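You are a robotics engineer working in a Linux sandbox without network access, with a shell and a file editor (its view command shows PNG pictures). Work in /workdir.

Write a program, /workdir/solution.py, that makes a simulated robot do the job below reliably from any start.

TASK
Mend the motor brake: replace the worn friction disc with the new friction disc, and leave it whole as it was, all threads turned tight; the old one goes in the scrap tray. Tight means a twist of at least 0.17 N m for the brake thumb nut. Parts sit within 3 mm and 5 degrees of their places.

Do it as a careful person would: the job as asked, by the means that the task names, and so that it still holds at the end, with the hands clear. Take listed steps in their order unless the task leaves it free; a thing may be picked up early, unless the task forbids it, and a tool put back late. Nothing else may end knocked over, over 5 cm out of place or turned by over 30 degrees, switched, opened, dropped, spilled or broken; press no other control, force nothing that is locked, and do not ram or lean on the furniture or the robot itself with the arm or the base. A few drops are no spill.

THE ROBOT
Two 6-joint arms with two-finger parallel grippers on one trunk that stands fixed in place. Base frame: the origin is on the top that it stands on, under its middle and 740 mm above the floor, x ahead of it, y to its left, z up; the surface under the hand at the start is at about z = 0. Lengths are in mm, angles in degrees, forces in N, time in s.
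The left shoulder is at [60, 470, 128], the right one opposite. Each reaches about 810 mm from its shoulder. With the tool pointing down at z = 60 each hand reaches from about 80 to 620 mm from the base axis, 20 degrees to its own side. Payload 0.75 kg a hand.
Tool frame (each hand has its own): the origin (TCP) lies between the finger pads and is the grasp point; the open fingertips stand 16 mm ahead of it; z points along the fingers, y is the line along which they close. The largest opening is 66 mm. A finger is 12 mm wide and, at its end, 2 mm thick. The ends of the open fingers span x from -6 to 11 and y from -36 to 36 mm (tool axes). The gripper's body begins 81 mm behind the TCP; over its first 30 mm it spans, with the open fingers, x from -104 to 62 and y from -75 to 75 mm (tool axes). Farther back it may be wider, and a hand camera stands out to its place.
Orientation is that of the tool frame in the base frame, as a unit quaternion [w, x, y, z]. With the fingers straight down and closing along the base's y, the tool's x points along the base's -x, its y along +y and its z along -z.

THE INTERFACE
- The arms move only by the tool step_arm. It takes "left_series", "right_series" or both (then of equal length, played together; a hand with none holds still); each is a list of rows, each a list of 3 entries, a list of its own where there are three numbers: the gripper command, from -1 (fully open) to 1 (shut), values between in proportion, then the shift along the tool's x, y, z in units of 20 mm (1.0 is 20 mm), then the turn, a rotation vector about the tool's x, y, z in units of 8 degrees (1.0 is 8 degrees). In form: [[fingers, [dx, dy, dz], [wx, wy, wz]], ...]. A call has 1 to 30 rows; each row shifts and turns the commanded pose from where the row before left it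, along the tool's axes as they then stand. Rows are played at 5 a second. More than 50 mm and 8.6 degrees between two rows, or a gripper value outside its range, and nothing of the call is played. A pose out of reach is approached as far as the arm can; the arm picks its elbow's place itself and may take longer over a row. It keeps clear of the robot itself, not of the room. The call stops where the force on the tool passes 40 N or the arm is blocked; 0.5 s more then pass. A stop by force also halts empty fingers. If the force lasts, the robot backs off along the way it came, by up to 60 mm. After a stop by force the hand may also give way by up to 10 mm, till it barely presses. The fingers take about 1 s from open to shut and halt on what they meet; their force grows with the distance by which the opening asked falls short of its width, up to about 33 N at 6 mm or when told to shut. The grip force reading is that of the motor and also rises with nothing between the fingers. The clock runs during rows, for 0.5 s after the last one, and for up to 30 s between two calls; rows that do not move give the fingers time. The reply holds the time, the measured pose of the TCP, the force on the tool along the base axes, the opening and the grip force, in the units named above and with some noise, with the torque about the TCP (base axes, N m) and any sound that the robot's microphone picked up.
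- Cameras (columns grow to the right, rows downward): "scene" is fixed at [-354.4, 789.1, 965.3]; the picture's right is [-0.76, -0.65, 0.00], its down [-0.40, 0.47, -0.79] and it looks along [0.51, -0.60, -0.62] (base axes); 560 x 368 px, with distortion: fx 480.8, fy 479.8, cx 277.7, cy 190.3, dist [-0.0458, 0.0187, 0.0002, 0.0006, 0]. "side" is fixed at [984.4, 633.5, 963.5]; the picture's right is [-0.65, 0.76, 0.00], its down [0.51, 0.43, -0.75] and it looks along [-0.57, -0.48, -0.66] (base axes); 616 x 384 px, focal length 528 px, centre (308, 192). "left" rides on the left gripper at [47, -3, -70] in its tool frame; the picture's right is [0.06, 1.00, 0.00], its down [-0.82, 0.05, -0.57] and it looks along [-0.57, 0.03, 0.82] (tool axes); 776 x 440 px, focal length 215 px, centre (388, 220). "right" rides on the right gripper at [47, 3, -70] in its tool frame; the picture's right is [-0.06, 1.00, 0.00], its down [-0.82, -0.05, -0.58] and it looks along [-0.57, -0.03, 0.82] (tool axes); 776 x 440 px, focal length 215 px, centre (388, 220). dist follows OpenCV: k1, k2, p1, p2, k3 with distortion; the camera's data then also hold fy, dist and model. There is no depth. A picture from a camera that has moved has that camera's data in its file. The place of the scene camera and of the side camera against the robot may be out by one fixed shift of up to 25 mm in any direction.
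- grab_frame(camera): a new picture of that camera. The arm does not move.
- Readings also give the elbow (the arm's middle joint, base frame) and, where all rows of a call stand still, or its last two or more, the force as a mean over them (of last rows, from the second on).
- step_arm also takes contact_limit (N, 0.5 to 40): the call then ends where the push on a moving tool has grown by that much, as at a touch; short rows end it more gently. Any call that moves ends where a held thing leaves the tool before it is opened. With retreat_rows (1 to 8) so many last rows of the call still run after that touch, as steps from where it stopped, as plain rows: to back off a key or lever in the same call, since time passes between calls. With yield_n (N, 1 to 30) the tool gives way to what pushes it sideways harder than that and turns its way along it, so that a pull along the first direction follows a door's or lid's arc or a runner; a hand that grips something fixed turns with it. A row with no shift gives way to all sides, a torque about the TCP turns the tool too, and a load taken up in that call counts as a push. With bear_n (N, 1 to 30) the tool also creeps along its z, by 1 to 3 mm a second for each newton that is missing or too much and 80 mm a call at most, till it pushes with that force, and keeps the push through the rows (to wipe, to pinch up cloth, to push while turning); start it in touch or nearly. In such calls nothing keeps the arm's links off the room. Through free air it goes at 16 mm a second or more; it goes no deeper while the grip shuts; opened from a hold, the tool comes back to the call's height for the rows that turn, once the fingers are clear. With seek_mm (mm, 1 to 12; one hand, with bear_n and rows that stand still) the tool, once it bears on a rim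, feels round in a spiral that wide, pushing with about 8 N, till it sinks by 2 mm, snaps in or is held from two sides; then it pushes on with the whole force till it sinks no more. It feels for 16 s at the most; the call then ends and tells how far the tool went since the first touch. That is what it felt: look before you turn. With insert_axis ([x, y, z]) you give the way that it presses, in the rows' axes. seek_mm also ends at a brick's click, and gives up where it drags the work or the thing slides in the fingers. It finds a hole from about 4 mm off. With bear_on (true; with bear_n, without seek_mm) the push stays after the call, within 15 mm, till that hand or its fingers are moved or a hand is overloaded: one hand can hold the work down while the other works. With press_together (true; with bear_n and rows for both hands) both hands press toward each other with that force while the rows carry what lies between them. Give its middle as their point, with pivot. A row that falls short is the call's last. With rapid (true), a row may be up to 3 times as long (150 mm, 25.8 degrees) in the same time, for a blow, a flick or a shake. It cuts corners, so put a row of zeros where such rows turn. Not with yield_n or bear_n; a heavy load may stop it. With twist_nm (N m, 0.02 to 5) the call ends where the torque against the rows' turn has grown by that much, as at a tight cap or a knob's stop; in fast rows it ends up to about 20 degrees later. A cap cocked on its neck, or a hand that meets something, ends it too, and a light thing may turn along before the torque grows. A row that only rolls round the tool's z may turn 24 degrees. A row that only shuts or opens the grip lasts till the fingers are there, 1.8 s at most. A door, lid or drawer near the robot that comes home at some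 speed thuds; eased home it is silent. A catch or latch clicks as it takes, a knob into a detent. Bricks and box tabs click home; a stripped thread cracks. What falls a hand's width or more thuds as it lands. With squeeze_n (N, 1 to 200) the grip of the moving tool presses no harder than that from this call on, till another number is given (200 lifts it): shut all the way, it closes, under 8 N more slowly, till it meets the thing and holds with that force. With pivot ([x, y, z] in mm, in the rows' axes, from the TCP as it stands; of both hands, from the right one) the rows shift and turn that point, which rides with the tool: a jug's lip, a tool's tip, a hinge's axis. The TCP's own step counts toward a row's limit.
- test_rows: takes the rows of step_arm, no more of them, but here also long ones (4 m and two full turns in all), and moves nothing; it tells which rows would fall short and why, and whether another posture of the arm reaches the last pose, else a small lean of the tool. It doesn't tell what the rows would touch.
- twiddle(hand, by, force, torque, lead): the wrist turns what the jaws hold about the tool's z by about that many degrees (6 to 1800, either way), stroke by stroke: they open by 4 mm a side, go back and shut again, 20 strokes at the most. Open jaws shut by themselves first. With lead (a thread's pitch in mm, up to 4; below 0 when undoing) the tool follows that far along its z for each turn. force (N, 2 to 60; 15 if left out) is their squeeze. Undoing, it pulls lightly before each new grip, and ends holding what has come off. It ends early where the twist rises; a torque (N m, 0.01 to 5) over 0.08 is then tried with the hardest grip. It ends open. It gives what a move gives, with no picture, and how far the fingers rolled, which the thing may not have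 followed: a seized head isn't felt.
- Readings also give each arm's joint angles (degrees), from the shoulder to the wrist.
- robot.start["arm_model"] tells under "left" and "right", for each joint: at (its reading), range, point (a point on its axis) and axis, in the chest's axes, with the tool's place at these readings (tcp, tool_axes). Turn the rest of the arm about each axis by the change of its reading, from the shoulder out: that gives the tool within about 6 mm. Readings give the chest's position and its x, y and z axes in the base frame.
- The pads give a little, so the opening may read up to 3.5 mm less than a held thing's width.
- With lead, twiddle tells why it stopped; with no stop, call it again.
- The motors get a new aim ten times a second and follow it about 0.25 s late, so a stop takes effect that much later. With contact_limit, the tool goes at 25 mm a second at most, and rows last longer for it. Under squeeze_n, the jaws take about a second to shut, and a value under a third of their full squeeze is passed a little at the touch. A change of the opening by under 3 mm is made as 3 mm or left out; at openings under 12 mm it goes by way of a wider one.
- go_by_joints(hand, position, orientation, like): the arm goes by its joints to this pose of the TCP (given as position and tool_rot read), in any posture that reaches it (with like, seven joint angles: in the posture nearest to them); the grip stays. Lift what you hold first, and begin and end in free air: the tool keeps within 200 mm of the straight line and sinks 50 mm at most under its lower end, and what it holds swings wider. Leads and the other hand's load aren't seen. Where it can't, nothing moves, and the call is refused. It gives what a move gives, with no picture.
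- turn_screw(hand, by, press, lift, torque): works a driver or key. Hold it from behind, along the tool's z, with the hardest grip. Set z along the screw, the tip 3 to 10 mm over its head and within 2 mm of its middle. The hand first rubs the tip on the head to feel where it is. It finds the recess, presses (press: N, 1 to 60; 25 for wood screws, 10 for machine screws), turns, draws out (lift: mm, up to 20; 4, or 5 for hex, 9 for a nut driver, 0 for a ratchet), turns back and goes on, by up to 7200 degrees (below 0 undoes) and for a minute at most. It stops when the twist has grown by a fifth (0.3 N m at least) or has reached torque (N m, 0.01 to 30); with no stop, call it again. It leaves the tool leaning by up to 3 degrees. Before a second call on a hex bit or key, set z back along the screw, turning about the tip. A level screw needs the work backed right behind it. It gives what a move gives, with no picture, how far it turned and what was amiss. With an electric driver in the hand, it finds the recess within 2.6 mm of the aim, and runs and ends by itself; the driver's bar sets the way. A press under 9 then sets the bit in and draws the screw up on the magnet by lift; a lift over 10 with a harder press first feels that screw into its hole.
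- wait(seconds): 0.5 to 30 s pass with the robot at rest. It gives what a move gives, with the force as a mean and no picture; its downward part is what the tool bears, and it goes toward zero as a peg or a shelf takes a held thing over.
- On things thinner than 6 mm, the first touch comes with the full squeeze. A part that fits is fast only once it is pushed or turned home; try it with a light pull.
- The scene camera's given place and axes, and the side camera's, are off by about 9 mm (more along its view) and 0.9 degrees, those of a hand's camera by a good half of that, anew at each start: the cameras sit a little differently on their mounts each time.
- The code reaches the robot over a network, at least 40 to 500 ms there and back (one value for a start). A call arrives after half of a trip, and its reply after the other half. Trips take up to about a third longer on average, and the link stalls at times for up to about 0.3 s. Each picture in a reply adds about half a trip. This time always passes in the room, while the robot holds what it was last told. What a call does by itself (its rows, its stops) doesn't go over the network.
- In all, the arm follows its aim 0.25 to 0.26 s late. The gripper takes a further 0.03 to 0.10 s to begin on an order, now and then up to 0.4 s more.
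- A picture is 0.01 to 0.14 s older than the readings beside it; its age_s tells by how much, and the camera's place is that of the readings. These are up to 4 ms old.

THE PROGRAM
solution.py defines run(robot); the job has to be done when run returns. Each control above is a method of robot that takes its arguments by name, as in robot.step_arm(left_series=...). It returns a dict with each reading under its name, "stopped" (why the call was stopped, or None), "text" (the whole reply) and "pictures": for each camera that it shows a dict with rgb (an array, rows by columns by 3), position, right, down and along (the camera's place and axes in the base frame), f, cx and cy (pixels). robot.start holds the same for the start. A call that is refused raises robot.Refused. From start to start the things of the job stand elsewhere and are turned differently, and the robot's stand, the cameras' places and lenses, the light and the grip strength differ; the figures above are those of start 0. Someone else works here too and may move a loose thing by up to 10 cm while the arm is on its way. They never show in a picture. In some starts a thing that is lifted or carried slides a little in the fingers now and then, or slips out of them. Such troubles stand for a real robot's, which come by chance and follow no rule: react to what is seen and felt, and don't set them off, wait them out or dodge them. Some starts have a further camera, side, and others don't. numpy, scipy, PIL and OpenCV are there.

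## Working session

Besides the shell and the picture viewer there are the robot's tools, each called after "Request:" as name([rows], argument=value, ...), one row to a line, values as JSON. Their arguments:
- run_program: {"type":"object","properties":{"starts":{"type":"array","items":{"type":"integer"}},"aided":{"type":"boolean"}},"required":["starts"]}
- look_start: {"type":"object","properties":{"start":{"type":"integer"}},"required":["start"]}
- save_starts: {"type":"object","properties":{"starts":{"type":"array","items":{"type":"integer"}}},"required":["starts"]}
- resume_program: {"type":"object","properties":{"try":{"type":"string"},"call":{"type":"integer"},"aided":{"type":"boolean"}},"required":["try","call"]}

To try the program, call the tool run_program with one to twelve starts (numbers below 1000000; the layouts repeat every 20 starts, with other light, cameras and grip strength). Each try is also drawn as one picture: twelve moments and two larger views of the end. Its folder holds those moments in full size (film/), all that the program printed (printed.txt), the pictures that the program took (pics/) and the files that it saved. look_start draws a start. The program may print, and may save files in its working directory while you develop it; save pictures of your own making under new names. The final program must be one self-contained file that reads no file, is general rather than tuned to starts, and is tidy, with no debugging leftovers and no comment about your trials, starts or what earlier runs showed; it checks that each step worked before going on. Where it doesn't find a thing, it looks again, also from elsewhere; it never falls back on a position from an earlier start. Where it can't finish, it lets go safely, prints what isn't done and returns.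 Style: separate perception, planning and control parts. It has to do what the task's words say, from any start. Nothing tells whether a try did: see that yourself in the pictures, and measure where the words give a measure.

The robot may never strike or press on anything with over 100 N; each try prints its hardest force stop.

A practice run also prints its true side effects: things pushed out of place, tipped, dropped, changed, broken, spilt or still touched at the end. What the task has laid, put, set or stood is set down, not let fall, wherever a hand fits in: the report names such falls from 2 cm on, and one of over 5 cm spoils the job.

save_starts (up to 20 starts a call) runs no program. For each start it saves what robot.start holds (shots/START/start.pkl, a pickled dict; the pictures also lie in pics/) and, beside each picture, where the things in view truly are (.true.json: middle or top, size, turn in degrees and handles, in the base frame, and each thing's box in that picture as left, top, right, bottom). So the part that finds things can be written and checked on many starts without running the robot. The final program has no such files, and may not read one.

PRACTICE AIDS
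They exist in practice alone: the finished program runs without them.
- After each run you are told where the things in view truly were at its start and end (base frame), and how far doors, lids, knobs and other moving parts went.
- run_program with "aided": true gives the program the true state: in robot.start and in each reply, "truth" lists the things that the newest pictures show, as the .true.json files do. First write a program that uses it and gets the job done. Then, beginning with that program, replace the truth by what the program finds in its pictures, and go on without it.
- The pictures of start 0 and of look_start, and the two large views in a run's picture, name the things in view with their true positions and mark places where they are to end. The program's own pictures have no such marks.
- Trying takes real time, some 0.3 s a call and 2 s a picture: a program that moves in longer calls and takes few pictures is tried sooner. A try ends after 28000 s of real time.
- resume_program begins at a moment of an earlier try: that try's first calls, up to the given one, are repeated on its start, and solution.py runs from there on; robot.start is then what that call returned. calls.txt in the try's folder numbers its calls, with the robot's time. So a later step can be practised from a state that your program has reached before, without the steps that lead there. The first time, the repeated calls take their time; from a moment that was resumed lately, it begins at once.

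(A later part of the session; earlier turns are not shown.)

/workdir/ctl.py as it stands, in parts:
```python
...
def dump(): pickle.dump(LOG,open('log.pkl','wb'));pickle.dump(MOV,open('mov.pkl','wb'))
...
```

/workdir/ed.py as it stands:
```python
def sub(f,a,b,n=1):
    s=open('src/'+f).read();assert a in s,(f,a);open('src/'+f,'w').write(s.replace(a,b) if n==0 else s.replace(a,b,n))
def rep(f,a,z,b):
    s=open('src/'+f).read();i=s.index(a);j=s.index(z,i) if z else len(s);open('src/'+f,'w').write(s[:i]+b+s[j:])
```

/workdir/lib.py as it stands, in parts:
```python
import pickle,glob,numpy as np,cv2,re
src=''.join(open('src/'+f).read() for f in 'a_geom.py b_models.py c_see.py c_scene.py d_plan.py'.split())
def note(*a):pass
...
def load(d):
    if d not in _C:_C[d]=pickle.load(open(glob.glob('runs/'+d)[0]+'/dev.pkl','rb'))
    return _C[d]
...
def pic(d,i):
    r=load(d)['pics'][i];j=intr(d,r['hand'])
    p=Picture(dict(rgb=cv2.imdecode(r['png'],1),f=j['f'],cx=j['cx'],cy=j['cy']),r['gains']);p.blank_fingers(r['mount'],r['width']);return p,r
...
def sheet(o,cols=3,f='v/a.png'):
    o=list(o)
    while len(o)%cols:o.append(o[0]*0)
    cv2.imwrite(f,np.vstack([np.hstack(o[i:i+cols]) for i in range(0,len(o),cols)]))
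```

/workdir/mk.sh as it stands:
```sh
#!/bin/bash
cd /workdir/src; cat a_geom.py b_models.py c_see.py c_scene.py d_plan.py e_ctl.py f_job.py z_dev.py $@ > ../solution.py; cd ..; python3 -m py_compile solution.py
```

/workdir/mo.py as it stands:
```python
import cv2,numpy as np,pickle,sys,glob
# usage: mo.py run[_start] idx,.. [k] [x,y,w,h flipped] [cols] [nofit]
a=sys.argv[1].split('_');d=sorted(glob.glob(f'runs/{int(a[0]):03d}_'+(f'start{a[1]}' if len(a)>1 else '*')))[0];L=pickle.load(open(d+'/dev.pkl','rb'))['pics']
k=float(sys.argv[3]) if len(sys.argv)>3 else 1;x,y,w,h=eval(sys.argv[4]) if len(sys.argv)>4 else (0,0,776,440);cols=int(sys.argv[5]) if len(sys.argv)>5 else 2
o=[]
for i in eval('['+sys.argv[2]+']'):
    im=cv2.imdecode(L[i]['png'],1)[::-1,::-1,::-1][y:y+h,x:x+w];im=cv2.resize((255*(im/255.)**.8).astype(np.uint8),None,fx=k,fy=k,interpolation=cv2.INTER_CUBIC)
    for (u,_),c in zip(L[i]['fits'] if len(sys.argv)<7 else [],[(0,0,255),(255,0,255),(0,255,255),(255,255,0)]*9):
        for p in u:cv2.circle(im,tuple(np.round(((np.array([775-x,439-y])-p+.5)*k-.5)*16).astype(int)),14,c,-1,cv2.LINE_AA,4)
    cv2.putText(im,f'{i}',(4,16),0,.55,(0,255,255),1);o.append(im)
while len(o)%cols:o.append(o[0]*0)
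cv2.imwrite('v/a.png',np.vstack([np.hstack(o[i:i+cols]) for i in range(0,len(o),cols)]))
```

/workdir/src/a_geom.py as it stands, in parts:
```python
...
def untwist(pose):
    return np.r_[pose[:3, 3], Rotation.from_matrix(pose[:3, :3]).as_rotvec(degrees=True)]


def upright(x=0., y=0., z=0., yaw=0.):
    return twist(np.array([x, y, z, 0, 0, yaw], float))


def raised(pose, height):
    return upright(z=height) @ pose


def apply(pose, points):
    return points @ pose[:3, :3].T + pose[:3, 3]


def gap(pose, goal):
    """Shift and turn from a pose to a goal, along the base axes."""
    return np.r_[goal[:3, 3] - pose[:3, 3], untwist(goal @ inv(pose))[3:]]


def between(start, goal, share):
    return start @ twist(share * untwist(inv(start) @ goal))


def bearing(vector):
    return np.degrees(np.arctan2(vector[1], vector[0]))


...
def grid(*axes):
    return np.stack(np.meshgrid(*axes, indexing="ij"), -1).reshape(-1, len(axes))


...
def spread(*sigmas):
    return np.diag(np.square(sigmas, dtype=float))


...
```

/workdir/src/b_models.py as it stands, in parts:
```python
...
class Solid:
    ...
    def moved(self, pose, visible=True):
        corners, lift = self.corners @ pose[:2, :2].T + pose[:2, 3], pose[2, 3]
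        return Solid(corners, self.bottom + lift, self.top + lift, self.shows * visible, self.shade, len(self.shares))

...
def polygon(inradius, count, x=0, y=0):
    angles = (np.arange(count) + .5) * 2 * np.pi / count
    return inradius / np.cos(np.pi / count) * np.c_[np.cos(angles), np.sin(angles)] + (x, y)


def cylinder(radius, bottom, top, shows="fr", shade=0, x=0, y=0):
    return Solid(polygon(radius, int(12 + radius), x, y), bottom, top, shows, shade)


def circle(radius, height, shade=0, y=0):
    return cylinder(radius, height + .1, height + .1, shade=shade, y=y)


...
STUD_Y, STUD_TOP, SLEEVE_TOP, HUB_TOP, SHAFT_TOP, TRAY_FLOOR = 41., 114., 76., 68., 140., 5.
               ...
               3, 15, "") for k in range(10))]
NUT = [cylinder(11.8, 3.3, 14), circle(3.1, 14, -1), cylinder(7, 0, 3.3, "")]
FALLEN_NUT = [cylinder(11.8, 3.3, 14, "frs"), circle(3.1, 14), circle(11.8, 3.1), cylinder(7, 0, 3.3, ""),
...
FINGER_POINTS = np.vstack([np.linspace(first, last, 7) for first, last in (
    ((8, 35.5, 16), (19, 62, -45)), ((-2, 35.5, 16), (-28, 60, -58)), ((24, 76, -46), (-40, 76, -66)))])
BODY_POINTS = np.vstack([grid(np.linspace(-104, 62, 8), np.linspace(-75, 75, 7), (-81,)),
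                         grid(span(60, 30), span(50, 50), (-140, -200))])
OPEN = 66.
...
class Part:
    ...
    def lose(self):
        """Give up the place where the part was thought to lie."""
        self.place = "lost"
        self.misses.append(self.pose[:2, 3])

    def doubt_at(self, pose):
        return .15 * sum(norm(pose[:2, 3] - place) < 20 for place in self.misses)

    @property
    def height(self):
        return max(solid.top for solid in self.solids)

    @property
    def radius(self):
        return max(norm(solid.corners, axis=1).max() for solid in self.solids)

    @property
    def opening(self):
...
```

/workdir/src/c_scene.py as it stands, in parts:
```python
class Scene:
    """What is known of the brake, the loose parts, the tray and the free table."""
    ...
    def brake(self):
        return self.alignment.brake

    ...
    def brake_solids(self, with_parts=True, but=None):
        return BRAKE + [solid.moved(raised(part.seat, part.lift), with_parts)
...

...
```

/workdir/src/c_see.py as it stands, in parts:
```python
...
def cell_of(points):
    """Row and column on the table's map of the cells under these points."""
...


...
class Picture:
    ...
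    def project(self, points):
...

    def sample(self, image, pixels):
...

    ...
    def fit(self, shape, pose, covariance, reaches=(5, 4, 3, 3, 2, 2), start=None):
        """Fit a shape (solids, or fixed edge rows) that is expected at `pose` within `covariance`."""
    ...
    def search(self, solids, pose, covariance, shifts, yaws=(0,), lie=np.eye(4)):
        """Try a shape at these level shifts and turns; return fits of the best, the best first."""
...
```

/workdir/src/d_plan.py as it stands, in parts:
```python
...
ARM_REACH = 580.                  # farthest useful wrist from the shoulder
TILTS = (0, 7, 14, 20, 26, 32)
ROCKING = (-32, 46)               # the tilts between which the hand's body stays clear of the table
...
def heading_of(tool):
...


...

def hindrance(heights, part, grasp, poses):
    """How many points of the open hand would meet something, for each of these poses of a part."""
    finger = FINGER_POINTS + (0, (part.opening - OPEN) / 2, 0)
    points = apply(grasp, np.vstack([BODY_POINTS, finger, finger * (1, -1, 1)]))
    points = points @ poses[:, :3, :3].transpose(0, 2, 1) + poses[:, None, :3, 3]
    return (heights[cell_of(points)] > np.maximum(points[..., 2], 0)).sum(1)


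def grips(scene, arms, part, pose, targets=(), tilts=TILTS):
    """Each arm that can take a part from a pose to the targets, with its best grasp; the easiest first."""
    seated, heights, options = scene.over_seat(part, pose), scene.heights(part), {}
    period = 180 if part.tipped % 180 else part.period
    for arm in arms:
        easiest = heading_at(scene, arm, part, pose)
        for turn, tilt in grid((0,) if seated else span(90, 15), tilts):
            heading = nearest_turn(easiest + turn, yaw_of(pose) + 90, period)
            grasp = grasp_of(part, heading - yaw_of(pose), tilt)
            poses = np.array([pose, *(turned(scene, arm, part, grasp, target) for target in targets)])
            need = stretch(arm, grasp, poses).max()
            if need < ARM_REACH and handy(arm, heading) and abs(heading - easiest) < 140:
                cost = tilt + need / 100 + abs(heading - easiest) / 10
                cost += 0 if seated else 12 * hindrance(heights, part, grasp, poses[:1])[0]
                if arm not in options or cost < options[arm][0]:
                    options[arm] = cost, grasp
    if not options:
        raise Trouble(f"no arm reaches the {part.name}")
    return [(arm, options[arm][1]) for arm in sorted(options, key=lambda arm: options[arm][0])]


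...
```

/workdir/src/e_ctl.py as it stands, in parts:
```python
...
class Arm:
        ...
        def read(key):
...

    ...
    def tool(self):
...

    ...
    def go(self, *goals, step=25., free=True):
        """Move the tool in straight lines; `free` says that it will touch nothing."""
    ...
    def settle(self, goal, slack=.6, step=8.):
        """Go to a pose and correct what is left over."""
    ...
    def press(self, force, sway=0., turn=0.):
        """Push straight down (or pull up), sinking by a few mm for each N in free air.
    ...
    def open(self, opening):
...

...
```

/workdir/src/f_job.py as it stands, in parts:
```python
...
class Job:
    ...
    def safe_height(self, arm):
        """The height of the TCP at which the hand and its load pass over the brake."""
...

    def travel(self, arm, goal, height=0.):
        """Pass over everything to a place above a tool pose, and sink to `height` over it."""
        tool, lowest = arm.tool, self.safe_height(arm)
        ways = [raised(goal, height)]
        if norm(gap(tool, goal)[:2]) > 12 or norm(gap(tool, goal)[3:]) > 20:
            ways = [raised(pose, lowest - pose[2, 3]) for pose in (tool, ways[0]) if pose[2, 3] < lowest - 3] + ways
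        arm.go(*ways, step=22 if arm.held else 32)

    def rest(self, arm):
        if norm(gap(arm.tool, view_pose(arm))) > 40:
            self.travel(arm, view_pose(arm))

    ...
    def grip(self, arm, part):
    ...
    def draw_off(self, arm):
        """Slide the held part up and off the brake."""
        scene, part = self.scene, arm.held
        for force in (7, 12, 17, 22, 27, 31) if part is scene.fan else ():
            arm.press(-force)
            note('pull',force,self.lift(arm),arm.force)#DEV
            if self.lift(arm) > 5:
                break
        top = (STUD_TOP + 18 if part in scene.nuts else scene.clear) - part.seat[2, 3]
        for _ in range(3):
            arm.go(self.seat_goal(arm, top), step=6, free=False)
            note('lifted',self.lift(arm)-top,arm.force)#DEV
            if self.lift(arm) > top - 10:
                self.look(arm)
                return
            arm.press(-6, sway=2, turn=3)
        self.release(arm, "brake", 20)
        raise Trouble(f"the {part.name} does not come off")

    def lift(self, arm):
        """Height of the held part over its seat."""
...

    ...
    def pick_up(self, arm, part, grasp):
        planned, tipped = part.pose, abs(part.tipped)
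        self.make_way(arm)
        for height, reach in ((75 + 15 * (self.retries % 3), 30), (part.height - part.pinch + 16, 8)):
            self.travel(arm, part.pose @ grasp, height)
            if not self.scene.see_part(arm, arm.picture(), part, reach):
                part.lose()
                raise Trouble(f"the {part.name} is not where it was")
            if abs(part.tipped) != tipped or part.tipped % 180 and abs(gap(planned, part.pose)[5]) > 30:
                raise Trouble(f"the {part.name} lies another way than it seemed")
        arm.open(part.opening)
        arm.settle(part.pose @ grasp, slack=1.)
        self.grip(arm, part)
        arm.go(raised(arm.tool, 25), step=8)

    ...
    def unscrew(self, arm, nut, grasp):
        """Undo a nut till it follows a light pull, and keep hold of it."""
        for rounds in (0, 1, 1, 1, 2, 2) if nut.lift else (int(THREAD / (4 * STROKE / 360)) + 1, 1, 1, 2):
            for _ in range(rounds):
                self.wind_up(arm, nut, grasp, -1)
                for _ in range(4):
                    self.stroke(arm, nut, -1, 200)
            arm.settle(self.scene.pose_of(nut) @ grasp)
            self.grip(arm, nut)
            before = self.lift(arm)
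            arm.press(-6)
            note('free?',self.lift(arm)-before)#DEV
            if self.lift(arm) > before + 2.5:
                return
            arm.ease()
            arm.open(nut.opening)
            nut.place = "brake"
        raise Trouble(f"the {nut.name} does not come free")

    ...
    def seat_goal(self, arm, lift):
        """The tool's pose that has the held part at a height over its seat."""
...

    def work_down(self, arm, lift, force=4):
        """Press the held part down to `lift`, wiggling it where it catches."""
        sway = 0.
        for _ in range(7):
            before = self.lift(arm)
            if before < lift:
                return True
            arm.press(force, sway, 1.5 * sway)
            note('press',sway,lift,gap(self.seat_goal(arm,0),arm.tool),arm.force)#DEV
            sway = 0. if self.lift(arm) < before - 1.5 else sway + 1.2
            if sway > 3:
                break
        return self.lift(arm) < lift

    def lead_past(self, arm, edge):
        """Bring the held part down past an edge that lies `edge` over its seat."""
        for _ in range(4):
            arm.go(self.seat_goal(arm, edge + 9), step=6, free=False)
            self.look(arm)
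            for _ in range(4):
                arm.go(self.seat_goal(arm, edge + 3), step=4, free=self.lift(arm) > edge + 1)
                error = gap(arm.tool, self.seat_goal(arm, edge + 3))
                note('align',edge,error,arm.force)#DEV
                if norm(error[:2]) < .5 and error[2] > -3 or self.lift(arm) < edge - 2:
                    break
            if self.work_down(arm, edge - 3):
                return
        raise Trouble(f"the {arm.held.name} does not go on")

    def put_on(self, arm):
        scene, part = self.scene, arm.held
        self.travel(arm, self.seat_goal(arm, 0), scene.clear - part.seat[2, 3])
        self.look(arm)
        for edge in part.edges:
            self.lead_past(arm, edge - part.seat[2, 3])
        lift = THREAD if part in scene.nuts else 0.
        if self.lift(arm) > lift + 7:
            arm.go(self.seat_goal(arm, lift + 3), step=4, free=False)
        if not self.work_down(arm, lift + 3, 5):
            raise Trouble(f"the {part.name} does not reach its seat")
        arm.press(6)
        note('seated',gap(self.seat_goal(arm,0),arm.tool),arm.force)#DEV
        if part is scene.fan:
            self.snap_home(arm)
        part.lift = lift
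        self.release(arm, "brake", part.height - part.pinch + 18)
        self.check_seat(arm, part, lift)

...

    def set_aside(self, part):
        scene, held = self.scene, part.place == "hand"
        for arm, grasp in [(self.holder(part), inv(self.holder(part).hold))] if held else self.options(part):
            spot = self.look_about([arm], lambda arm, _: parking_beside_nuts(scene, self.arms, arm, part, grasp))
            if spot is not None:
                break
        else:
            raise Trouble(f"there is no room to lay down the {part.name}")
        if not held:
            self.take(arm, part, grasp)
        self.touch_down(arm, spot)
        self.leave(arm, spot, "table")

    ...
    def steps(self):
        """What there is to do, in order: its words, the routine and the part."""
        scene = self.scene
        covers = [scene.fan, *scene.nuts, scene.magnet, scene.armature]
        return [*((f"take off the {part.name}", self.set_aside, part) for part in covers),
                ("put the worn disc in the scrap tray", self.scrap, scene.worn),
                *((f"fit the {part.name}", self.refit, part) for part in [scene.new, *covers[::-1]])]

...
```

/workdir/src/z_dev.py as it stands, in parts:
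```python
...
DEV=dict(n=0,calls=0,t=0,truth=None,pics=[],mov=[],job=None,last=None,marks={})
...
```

```bash
cd /workdir && awk -F'|' '$1>=350 && $1<=375' runs/018_start107/notes.txt | grep -v "  match" | cut -c1-160; python3 - <<'E'
import glob,re,numpy as np
np.set_printoptions(precision=1,suppress=True,linewidth=200)
for d in sorted(glob.glob('runs/018_*')):
    print(d);out=[];part=None;line=''
    for l in open(d+'/notes.txt'):
        w=l.split()
        if len(w)<2:continue
        if w[1]=='held':part=w[2]+(w[3][0] if w[3][0].isalpha() else '')
        if w[1]=='press':
            v=np.array(re.search(r'\[(.*?)\]',l).group(1).split(),float);line+=' %s(%.1f,%.1f|%.0f)'%('~' if float(w[2]) else '',v[0],v[1],v[2]-float(w[3]))
        if w[1]=='align':
            if not line.endswith('a'):line+=' '
            line+='a'
        if w[1]=='seated':
            v=np.array(re.search(r'\[(.*?)\]',l).group(1).split(),float);print('  ',part,line,'S',v[:3]);line=''
E
```

```text
350|642 pic 54 right [ 323.36 -246.07   32.94]
350|642 match armature 0.85 0 [ 324.53 -243.09   -3.16    0.      0.    133.24]
352|644 settle [-0.31 -0.4  -3.65 -0.15  0.31 -0.12]
353|646 settle [-0.41 -0.4  -3.53 -0.27  0.39 -0.23]
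354|647 settle [-0.3  -0.32 -3.55 -0.08  0.54 -0.12]
355|649 settle [-0.41 -0.52 -3.28 -0.38  0.28 -0.42]
356|650 STOPPED stopped in row 3 (right hand): the force on the tool passed its limit at 50 N (the readings are from after the stop); the commanded pose is now 
356|650 TROUBLE the right arm was stopped: stopped in row 3 (right hand): the force on the tool passed its limit at 50 N (the readings are from after the stop);
356|650 MARK trouble cpu 18
365|662 pic 55 right [ 321.77 -245.47  119.99]
365|662 match armature 0.88 0 [ 325.18 -244.96   -4.31    0.      0.    133.16]
367|664 pic 56 right [ 323.47 -245.68   32.73]
367|664 match armature 0.82 0 [ 324.53 -243.04   -3.05    0.      0.    133.25]
369|667 settle [-1.28  0.39 -3.61  0.27  0.43 -0.13]
370|668 settle [-1.09  0.37 -3.42 -0.12  0.53 -0.11]
371|670 settle [-1.19 -0.09 -3.26 -0.39  0.3  -0.42]
372|671 settle [-1.05 -0.21 -3.34 -0.01  0.64 -0.22]
373|672 settle [-1.    0.01 -2.97 -0.51  0.16 -0.08]
374|674 grip armature 57.50
runs/018_start102
   newd  aa (0.1,-0.7|0) (0.1,-0.7|-6) aa (-0.7,0.3|-4) (-0.7,0.0|-3) S [-0.7 -0.1  0.3]
   armature  aaa (0.1,-1.1|-0) aa (0.1,0.1|2) (0.0,0.6|1) ~(-1.2,1.1|-6) S [-1.3  1.2 -0.5]
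   magnet  a (0.9,-0.3|2) (0.9,-1.0|-5) a (0.6,0.2|3) (-0.1,0.1|-3) (-1.5,0.9|-1) S [-1.6  0.9 -0.2]
   rightt  aaa (-0.5,-0.1|3) (-1.1,-0.5|-1) S [-1.1 -0.5  7.5]
   leftt  aaaa (-0.1,-0.3|4) (-0.2,0.9|-1) S [-0.2  0.8  8.1]
   fan  aaaa (0.0,0.4|-1) S [-1.4  0.6  0.9]
runs/018_start106
   newd  aaa (-0.3,1.4|-5) aa (-0.5,-0.2|-3) (-0.3,-0.2|-3) S [-0.4 -0.3  0.4]
   armature  aaaa (0.6,0.6|-1) aaa (-0.7,-0.2|1) (-0.6,-0.2|-5) S [-0.5 -0.2  0.4]
   magnet  aaaa (0.2,1.9|2) (0.4,2.3|-5) aaa (0.2,-1.0|4) (-0.1,-1.2|2) (-0.5,-1.0|2) ~(-0.5,-0.5|-2) (-0.5,0.3|-3) S [-0.7  0.2 -0.5]
   rightt  aa (-0.4,0.8|-0) (-0.4,1.0|-3) S [-0.4  1.   5.3]
   leftt  aaaa (0.6,0.9|0) (0.4,1.8|-5) S [0.4 1.7 4.2]
   fan  aaaa (-0.0,1.1|-2) S [-0.2  0.5  0.5]
runs/018_start107
   newd  aaa (-0.4,-0.2|2) (-0.1,-0.5|-1) aaaa (-0.1,0.9|2) (-0.4,0.5|-1) (-0.0,0.6|-2) S [-0.   0.6  0.3]
   armature  aaaa (0.3,-1.3|-1) aaaa (-1.2,-0.1|-3) (-1.8,-0.0|-3) S [-1.9  0.  -0.4]
   magnet  aaaa (-0.2,-0.1|0) (-0.3,-1.0|-7) aaaa (-0.1,0.2|9) (-0.1,-0.2|5) (-0.2,-0.3|3) (-0.4,-0.2|2) ~(-1.4,0.2|-8) (-1.6,-0.0|1) (-1.7,-0.1|-1) S [-1.6 -0.1 -0.2]
   rightt  aa (-0.4,0.0|0) (-0.3,0.1|-2) S [-0.3  0.1  7.2]
   leftt  aaaa (-0.6,0.9|2) (-0.5,1.4|-1) S [-0.4  1.4  8.2]
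   fan  aaa (-0.0,-0.6|1) (-0.0,-0.5|-2) (0.3,0.3|-2) S [0.3 0.4 1.2]
runs/018_start108
   newd  aa (0.1,0.8|-3) aaa (-0.0,0.3|-4) (-0.2,0.2|-2) S [ 0.1 -0.3  0.6]
   armature  aa (-0.2,-0.0|-1) aaa (-0.2,-0.6|-4) S [-0.5 -0.6  0.2]
   magnet  aaaa (-0.1,-0.2|3) (-0.1,0.1|-2) aaaa (-0.5,0.3|2) (-0.7,-0.6|-4) (-0.9,-0.9|-3) S [-0.9 -0.9 -0.1]
   rightt  aaaa (-0.2,1.3|5) ~(0.2,2.3|4) ~(0.4,5.8|1) (0.5,6.2|1) ~(0.8,8.5|-3) S [0.9 9.  1.9]
runs/018_start110
   newd  a (0.5,0.1|-3) a (-0.1,-0.3|3) (-0.2,-1.5|-4) (-0.2,-1.4|-3) S [ 0.  -1.5  0.2]
   armature  aaaa (0.6,0.4|-2) aaaa (-1.1,-0.3|-1) (-1.1,-0.2|-3) S [-1.3 -0.   0. ]
   magnet  aaa (0.1,0.8|-1) aaa (-0.1,0.5|3) (-0.2,0.5|-3) (-0.7,0.3|-3) S [-0.7  0.3  0.3]
   rightt  aa (0.1,0.0|5) ~(0.2,0.1|5) ~(0.5,0.5|5) aaa (-0.4,-0.6|4) (-0.9,-1.3|-1) S [-0.9 -1.3  8.1]
   leftt  aaaa (-0.5,0.1|4) (-1.1,-0.7|-1) S [-1.3 -0.7  8.2]
   fan  aa (0.5,1.0|0) (-0.3,0.6|-1) (-0.9,0.1|1) (-1.1,0.2|-1) S [-1.1  0.1  1.6]
runs/018_start112
   newd  aaaa (-0.3,-0.1|-1) a (-0.5,0.3|3) (-0.6,0.9|-1) (-0.8,0.7|-2) S [-0.8  0.7  0.4]
   armature  aaaa (-0.2,0.3|2) (-0.1,-0.1|-3) a (-0.1,-0.9|2) (-0.1,-0.8|2) ~(0.0,0.1|-7) S [ 0.1  0.1 -0.7]
   magnet  aa (0.1,-0.1|-2) a (0.3,0.2|3) (-0.0,-0.3|-2) S [-0.5 -0.3  0.1]
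   rightt  aaaa (-0.4,-0.0|1) (-0.3,-0.8|-4) S [-0.3 -0.8  4.8]
   leftt  aa (-0.5,-0.2|6) ~(-0.6,-0.4|5) ~(-0.7,-1.9|5) aa (-0.2,-0.2|2) (-0.3,-0.5|2) ~(0.0,-0.3|-3) S [ 0.  -0.3  5.9]
   fan  aa (-0.6,-0.2|-1) S [-0.1  0.9  1.4]
runs/018_start116
runs/018_start119
   newd  aa (-0.5,-0.6|0) (-0.6,-0.6|-5) aaaa (-0.0,0.4|1) (-0.4,0.3|-4) (-0.2,0.3|-2) S [-0.2  0.3  0.9]
   armature  aaaa (0.7,0.1|-2) a (-1.1,0.0|-1) (-1.3,-0.3|-3) S [-1.3 -0.2 -0.6]
   magnet  aaaa (-1.1,1.0|-2) aa (-0.7,-0.6|-1) (-0.9,0.6|1) (-0.8,0.4|-3) S [-0.8  0.5 -0.3]
   rightt  aa (-0.5,-1.6|-1) S [-0.4 -1.5  7.7]
   leftt  aaa (0.1,0.9|1) (0.0,1.3|0) ~(0.0,1.3|0) ~(0.1,1.3|0) a (-0.1,0.7|1) (-0.1,1.6|0) ~(-0.1,1.5|0) ~(0.0,1.5|0) aaaa (-1.0,-0.9|7) ~(-0.8,-1.5|6) ~(0.0,-1.2|1) (0.2,-1.2|1) ~(0.3,-1.2|1) ~(0.3,-1.4|1) aaaa (0.4,0.9|2) (0.0,0.4|-1) S [0.1 0.4 7.7]
   fan  aaa (-0.1,0.3|-4) S [-0.3 -0.6  1.3]
```

```bash
cd /workdir && cat > t_bias.py <<'E'
from lib import *
import sys
# free fits of parts that sit untouched on the brake, against the brake's own fit
def cases(d):
    D=load(d);calls=sorted(D['marks']);out=[]
    order=['fan','left thumb nut','right thumb nut','magnet','armature','worn disc']
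    mk=[(c,D['marks'][c][0]) for c in calls]
    for (c0,t0),(c1,t1) in zip(mk,mk[1:]):
        if t1.startswith(('set_aside','scrap')) and t0!='trouble':
            name=t1.split(' ',1)[1]
            idx=[i for i,r in enumerate(D['pics']) if c0<r['call']<c1 and not r['held'] and r['tool'][2,3]<200 and norm(r['tool'][:2,3]-r['brake'][:2,3])<60]
            if idx:out.append((name,idx[-1],order[:order.index(name)]))
    return out
if __name__=='__main__':
  res={}
  for d in [x[5:] for x in sorted(glob.glob('runs/018_*'))]:
    for name,i,gone in cases(d):
        p,r=pic(d,i);s=Scene()
        for q in s.parts:
            if q.name in gone:q.place='table'
        part=next(q for q in s.parts if q.name==name)
        b=inv(r['tool']@r['mount'])@r['brake']
        b=p.fit(s.brake_solids(True,part)+[x.moved(part.seat,False) for x in part.solids],b,spread(1,1,1,.3,.3,.3)).pose
        f=p.fit(part.solids,b@part.seat,spread(4,4,6,.3,.3,1),(5,4,3,3,2,2))
        e=gap(r['tool']@r['mount']@b@part.seat,r['tool']@r['mount']@f.pose)[:3];e=upright(yaw=-heading_of(r['tool']))[:3,:3]@e
        res.setdefault(name.split()[-1],[]).append(np.r_[e,f.quality,np.sqrt(f.covariance[2,2])])
  for k,v in res.items():print(k,np.mean(v,0),np.std(v,0),np.array(v)[:,2])
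E
python3 t_bias.py; python3 mo.py 18_108 56,54 4 318,170,140,120 2 nofit; cp v/a.png v/b.png; python3 mo.py 18_108 56,54 4 318,170,140,120 2; python3 -c "
import cv2,numpy as np
cv2.imwrite('v/a.png',np.vstack([cv2.imread('v/%s.png'%k) for k in 'ba']))"
```

```text
fan [-0.27  0.04  0.15  0.9   0.18] [0.18 0.17 0.15 0.05 0.01] [ 0.23  0.38 -0.02  0.36  0.13 -0.08  0.14  0.07]
nut [-1.22  0.04  2.22  0.92  0.83] [0.68 0.14 1.15 0.05 0.07] [ 3.35  2.82 -1.02  1.03  3.2   1.99  1.37  1.61  1.92  3.41  2.46  2.54  3.09  3.49  2.05]
magnet [ 0.09  0.07 -0.35  0.81  0.18] [0.19 0.03 0.31 0.03 0.01] [-0.67 -0.7   0.06 -0.06 -0.3  -0.1  -0.69]
armature [ 0.39 -0.17 -0.31  0.49  0.24] [0.19 0.25 0.56 0.03 0.02] [-0.1   0.11 -1.56 -0.54 -0.08 -0.2   0.23]
disc [ 1.8  -0.24 -2.3   0.59  0.36] [0.34 0.13 0.14 0.04 0.04] [-2.52 -2.36 -2.1  -2.22 -2.44 -2.29 -2.14]
```

View /workdir/v/a.png

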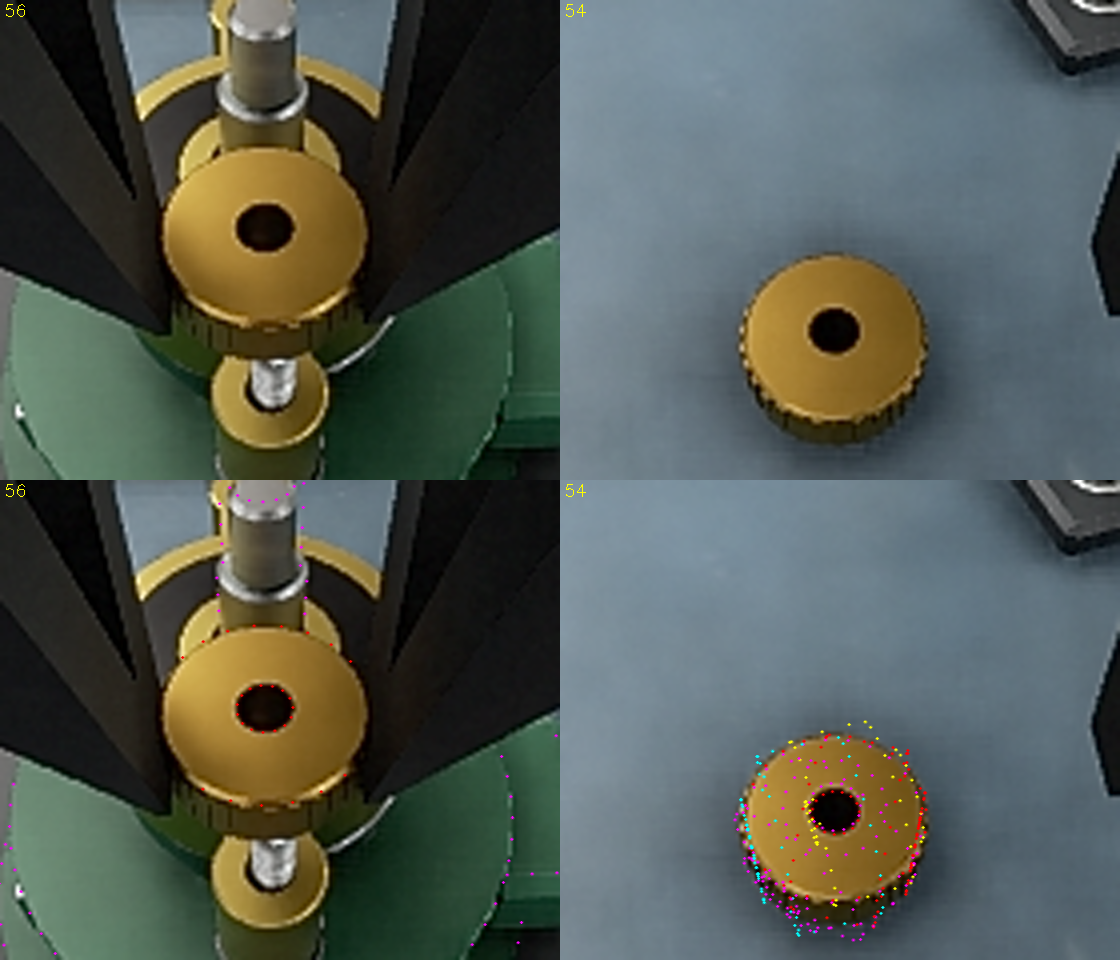

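```bash
cd /workdir && cat > t_nut2.py <<'E'
from t_bias import *
C=[]
for d in [x[5:] for x in sorted(glob.glob('runs/018_*')+glob.glob('runs/017_*'))]:
    for name,i,gone in cases(d):
        if 'nut' not in name:continue
        p,r=pic(d,i);s=Scene()
        for q in s.parts:
            if q.name in gone:q.place='table'
        part=next(q for q in s.parts if q.name==name)
        b=inv(r['tool']@r['mount'])@r['brake']
        b=p.fit(s.brake_solids(True,part)+[x.moved(part.seat,False) for x in part.solids],b,spread(1,1,1,.3,.3,.3)).pose
        pose=b@part.seat;eye=inv(pose)[:3,3];pose=pose@upright(yaw=bearing(-eye))
        C.append((d,i,pose))
pickle.dump(C,open('v/nuts.pkl','wb'))
o=[]
for d,i,pose in C:
    p,r=pic(d,i);k=8;xs=np.arange(-20*k,16*k)/k;ys=np.arange(-15*k,15*k)/k
    P=np.c_[grid(xs[::-1],ys[::-1]),np.full(len(xs)*len(ys),14)]
    u=p.project(apply(pose,P)).reshape(len(xs),len(ys),2)
    im=np.clip(255*(np.clip(p.sample(p.image,u),0,255)/255)**.7,0,255).astype(np.uint8)[...,::-1].copy()
    for rr in (3,12):
        for a in np.arange(0,360,15):cv2.circle(im,(int(round((15-rr*np.sin(np.radians(a)))*k-1)),int(round((16-rr*np.cos(np.radians(a)))*k-1))),1,(0,0,255),-1)
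    o.append(im)
sheet(o[:18],6);print(len(C))
E
python3 t_nut2.py
```

```text
15
```

View /workdir/v/a.png

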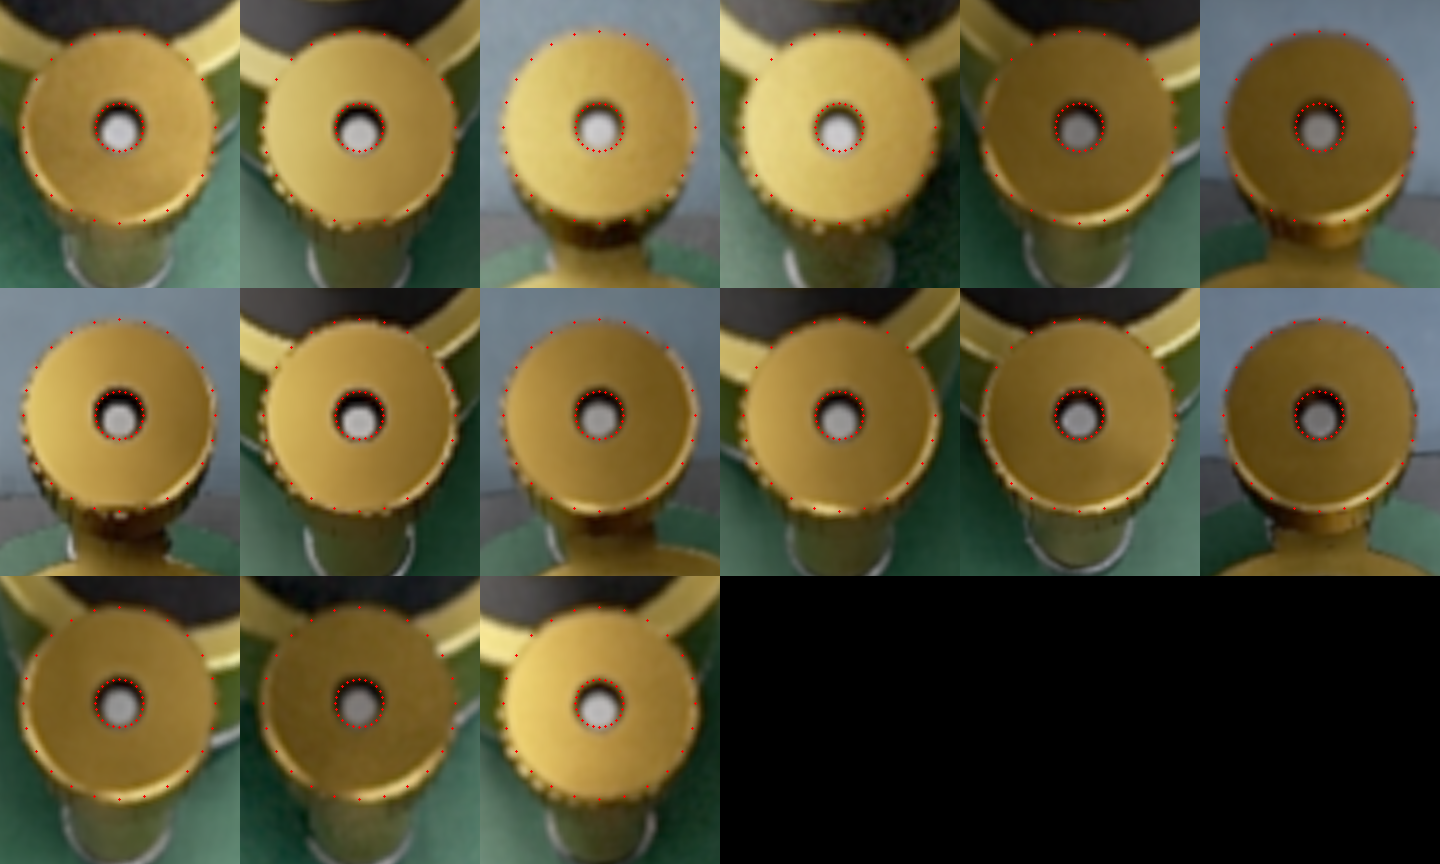

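```bash
cd /workdir && cat > t_nut3.py <<'E'
from t_bias import *
C=[(pic(d,i)[0],pose) for d,i,pose in pickle.load(open('v/nuts.pkl','rb'))]
H=[]
for d in [x[5:] for x in sorted(glob.glob('runs/018_*')+glob.glob('runs/017_*'))]:
    D=load(d);L=D['pics']
    for i,r in enumerate(L):
        if r['held'] and 'nut' in r['held'] and not L[i-1]['held'] and norm(L[i-1]['tool'][:2,3]-r['brake'][:2,3])<60:H.append((pic(d,i)[0],inv(r['mount'])@r['hold'],r['mount']))
print(len(H))
def test(tag,S):
    v=[]
    for p,pose in C:
        f=p.fit(S,pose,spread(4,4,6,.3,.3,1),(5,4,3,3,2,2));v.append(np.r_[untwist(inv(pose)@f.pose)[[0,2]],f.quality])
    h=[]
    for p,pose,m in H:
        f=p.fit(S,pose,spread(4,4,6,1.5,1.5,3),(9,7,5,4,3,2,2));e=gap(m@pose,m@f.pose);h.append([e[0],-e[2],f.quality])
    print('%-34s'%tag,np.mean(v,0),np.std(v,0)[:2],'| held',np.mean(h,0),np.std(h,0)[:2])
test('old',NUT)
for rr in (12,12.15):
  for hole in (3.3,):
    test(f'r{rr} fr',[cylinder(rr,3.3,14),circle(hole,14,-1),cylinder(7,0,3.3,'')])
    test(f'r{rr} r',[cylinder(rr,3.3,14,'r'),circle(hole,14,-1),cylinder(7,0,3.3,'')])
    test(f'r{rr} rb',[cylinder(rr,3.3,14,'rb'),circle(hole,14,-1),cylinder(7,0,3.3,'')])
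    test(f'r{rr} frb',[cylinder(rr,3.3,14,'frb'),circle(hole,14,-1),cylinder(7,0,3.3,'')])
    for zf in (13.4,):
      for b in ('','b'):
        test(f'r{rr} r+f{zf} shade {b}',[cylinder(rr,3.3,14,'r'+b),cylinder(rr,zf,zf,'f',1),circle(hole,14,-1),cylinder(7,0,3.3,'')])
E
python3 t_nut3.py
```

```text
Traceback (most recent call last):
  File "/workdir/t_nut3.py", line 7, in <module>
    if r['held'] and 'nut' in r['held'] and not L[i-1]['held'] and norm(L[i-1]['tool'][:2,3]-r['brake'][:2,3])<60:H.append((pic(d,i)[0],inv(r['mount'])@r['hold'],r['mount']))
       ~^^^^^^^^
KeyError: 'held'
```

```bash
cd /workdir && sed -i "s/if r\['held'\] and 'nut' in r\['held'\] and not L\[i-1\]\['held'\]/if r.get('held') and 'nut' in r['held'] and not L[i-1].get('held',1)/" t_nut3.py && python3 t_nut3.py
```

```text
25
old                                [-1.11  2.06  0.93] [0.75 1.34] | held [0.38 1.8  0.93] [0.81 1.11]
r12 fr                             [-0.28  0.36  0.94] [0.63 1.06] | held [-0.55  0.31  0.95] [0.8  1.15]
r12 r                              [-0.22  0.24  0.97] [0.71 1.2 ] | held [-1.28 -0.68  0.96] [0.59 0.51]
r12 rb                             [ 0.31 -0.65  0.85] [0.62 0.88] | held [-1.47 -0.9   0.93] [0.65 0.62]
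r12 frb                            [-0.06  0.01  0.83] [0.57 0.97] | held [-1.31 -0.6   0.89] [0.7  0.89]
r12 r+f13.4 shade                  [ 0.1  -0.23  0.93] [0.75 1.18] | held [-0.81 -0.03  0.94] [0.81 0.78]
r12 r+f13.4 shade b                [ 0.27 -0.54  0.84] [0.59 0.96] | held [-1.27 -0.53  0.92] [0.72 0.66]
r12.15 fr                          [ 0.26 -0.69  0.93] [0.61 1.  ] | held [-0.93 -0.32  0.95] [0.84 1.06]
r12.15 r                           [ 0.2  -0.63  0.96] [0.65 1.08] | held [-1.57 -1.22  0.96] [0.58 0.54]
r12.15 rb                          [ 0.8  -1.62  0.85] [0.65 0.93] | held [-1.77 -1.46  0.93] [0.79 1.1 ]
r12.15 frb                         [ 0.49 -1.08  0.82] [0.54 0.92] | held [-1.61 -1.15  0.89] [0.8  1.08]
r12.15 r+f13.4 shade               [ 0.59 -1.21  0.93] [0.83 1.26] | held [-1.26 -0.78  0.94] [0.81 0.76]
r12.15 r+f13.4 shade b             [ 0.77 -1.53  0.84] [0.6  0.92] | held [-1.75 -1.31  0.92] [0.72 0.66]
```

```bash
cd /workdir && python3 - <<'E'
from ed import *
sub('b_models.py','NUT = [cylinder(11.8, 3.3, 14), circle(3.1, 14, -1), cylinder(7, 0, 3.3, "")]','NUT = [cylinder(11.92, 3.3, 14), circle(3.25, 14, -1), cylinder(7, 0, 3.3, "")]')
sub('c_scene.py','''    @property
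    def tall(self):''','''    def clearance(self, part):
        """The height over its seat at which a part is well clear of the brake."""
        return (STUD_TOP + 18 if part in self.nuts else self.clear) - part.seat[2, 3]

    @property
    def tall(self):''')
rep('d_plan.py','def hindrance(','def grips(','''def hand_points(opening):
    finger = FINGER_POINTS + (0, (opening - OPEN) / 2, 0)
    return np.vstack([BODY_POINTS, finger, finger * (1, -1, 1)])


def depths(heights, points, poses):
    """How far under the heights of a map some points lie, for each of these poses."""
    points = points @ poses[:, :3, :3].transpose(0, 2, 1) + poses[:, None, :3, 3]
    return heights[cell_of(points)] - np.maximum(points[..., 2], 0)


def hindrance(heights, part, grasp, poses):
    """How many points of the open hand would meet something, for each of these poses of a part."""
    return (depths(heights, apply(grasp, hand_points(part.opening)), poses) > 0).sum(1)


def high_way(arm, goal, ceiling):
    """Tool poses that lead to a goal by way of a height at which nothing stands in the way."""
    return [raised(pose, ceiling - pose[2, 3]) for pose in (arm.tool, goal) if pose[2, 3] < ceiling - 3] + [goal]


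def low_way(scene, arm, goal, ceiling):
    """Tool poses that carry the held part to a goal just clear of what stands in the way."""
    part, error = arm.held, gap(arm.tool, goal)
    shares = np.linspace(0, 1, 2 + int(max(norm(error[:2]) / 20, norm(error[3:]) / 6)))
    poses = np.array([between(arm.tool, goal, share) for share in shares])
    underside = np.vstack([np.c_[polygon(share * part.radius, 12), np.zeros(12)] for share in (0, .5, 1)])
    points = np.vstack([hand_points(part.width), apply(arm.hold, underside)])
    heights = np.maximum(scene.heights(part, margin=16), LOW_THINGS) + 14
    needed = np.minimum(poses[:, 2, 3] + depths(heights, points, poses).max(1), ceiling)
    needed = np.maximum(needed, np.maximum(np.r_[poses[0, 2, 3], needed[:-1]], np.r_[needed[1:], goal[2, 3]]))
    needed = np.minimum(np.maximum.accumulate(needed), np.maximum.accumulate(needed[::-1])[::-1])
    return [raised(pose, height - pose[2, 3]) for pose, height in zip(poses, needed)] + [goal]


''')
sub('d_plan.py','''TILTS = (0,''','''LOW_THINGS = 34.                  # height of what may lie about unseen
TILTS = (0,''')
rep('f_job.py','''        """Pass over everything to a place''','''    def rest(''','''        """Pass over everything to the place `height` above a tool pose."""
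        goal, ceiling = raised(goal, height), self.safe_height(arm)
        if norm(gap(arm.tool, goal)[:2]) < 12 and norm(gap(arm.tool, goal)[3:]) < 20:
            arm.go(goal)
        elif arm.held:
            arm.go(*low_way(self.scene, arm, goal, ceiling), step=22)
        else:
            arm.go(*high_way(arm, goal, ceiling), step=32)

''')
sub('f_job.py','''        top = (STUD_TOP + 18 if part in scene.nuts else scene.clear) - part.seat[2, 3]
''','''        top = scene.clearance(part)
''')
sub('f_job.py','self.travel(arm, self.seat_goal(arm, 0), scene.clear - part.seat[2, 3])','self.travel(arm, self.seat_goal(arm, scene.clearance(part)))')
sub('f_job.py','''        arm.settle(part.pose @ grasp, slack=1.)
        self.grip(arm, part)
''','''        arm.settle(raised(part.pose @ grasp, 4), slack=1.)
        arm.go(part.pose @ grasp, step=4, free=False)
        self.grip(arm, part)
''')
rep('f_job.py','''    def work_down(''','''    def lead_past(''','''    def work_down(self, arm, lift, force=4):
        """Press the held part down to `lift`, wiggling it where it catches; give up where it slides aside."""
        sway = 0.
        for _ in range(8):
            before = self.lift(arm)
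            if norm(gap(arm.tool, self.seat_goal(arm, 0))[:2]) > 3.2:
                return False
            if before < lift or sway > 3:
                break
            arm.press(force, sway, 1.5 * sway)
            note('press',sway,lift,gap(self.seat_goal(arm,0),arm.tool),arm.force)#DEV
            sway = 0. if self.lift(arm) < before - 1.5 else sway + 1.2
        return before < lift

''')
sub('f_job.py','''            for _ in range(4):
                arm.go(self.seat_goal(arm, edge + 3)''','''            for _ in range(7):
                arm.go(self.seat_goal(arm, edge + 3)''')
sub('f_job.py','''or self.lift(arm) < edge - 2:''','''or self.lift(arm) < edge - 3:''')
E
./mk.sh; cat > t_low.py <<'E'
from lib import *
exec(open('src/e_ctl.py').read())
D=load('018_start112');L=D['pics']
class A:pass
for i,r in enumerate(L):
    if r.get('held') and not L[i-1].get('held') and not L[i+1].get('held') and r['tool'][2,3]>120:
        st=D['marks'][max(c for c in D['marks'] if c<r['call'])][1];s=Scene();s.alignment.state=st['state'];s.tray=st['tray'];s.covered=st['covered']
        for p,(pl,po,li,t) in zip(s.parts,st['parts']):p.place,p.pose,p.lift=pl,po,li
        a=A();a.held=next(p for p in s.parts if p.name==r['held']);a.held.place='hand';a.tool=r['tool'];a.hold=r['hold']
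        goal=L[i+1]['tool'].copy();off=(a.tool[2,3]-(a.tool@a.hold)[2,3]);goal[2,3]=25+off
        w=low_way(s,a,goal,156+off)
        print(r['held'],[(int(norm(p[:2,3]-s.brake[:2,3])),int(p[2,3]-off)) for p in w])
E
python3 t_low.py
```

```text
fan [(1, 155), (17, 155), (36, 155), (55, 155), (73, 155), (92, 155), (111, 155), (130, 155), (149, 155), (168, 155), (186, 155), (205, 155), (224, 155), (243, 155), (262, 155), (281, 155), (300, 156), (318, 156), (318, 25)]
left thumb nut [(40, 132), (54, 127), (70, 127), (88, 115), (106, 73), (124, 50), (143, 50), (161, 49), (180, 48), (199, 48), (217, 48), (236, 48), (255, 48), (255, 25)]
right thumb nut [(41, 154), (28, 154), (25, 154), (35, 154), (51, 150), (69, 116), (87, 87), (106, 67), (125, 51), (144, 51), (164, 51), (183, 48), (183, 25)]
magnet [(4, 159), (19, 154), (38, 154), (57, 154), (75, 154), (94, 127), (113, 89), (132, 65), (151, 48), (170, 48), (189, 48), (207, 48), (207, 25)]
armature [(1, 159), (20, 154), (39, 154), (59, 154), (78, 154), (98, 127), (117, 127), (137, 65), (156, 54), (175, 54), (195, 54), (214, 54), (234, 54), (253, 54), (272, 48), (292, 48), (311, 48), (311, 25)]
```

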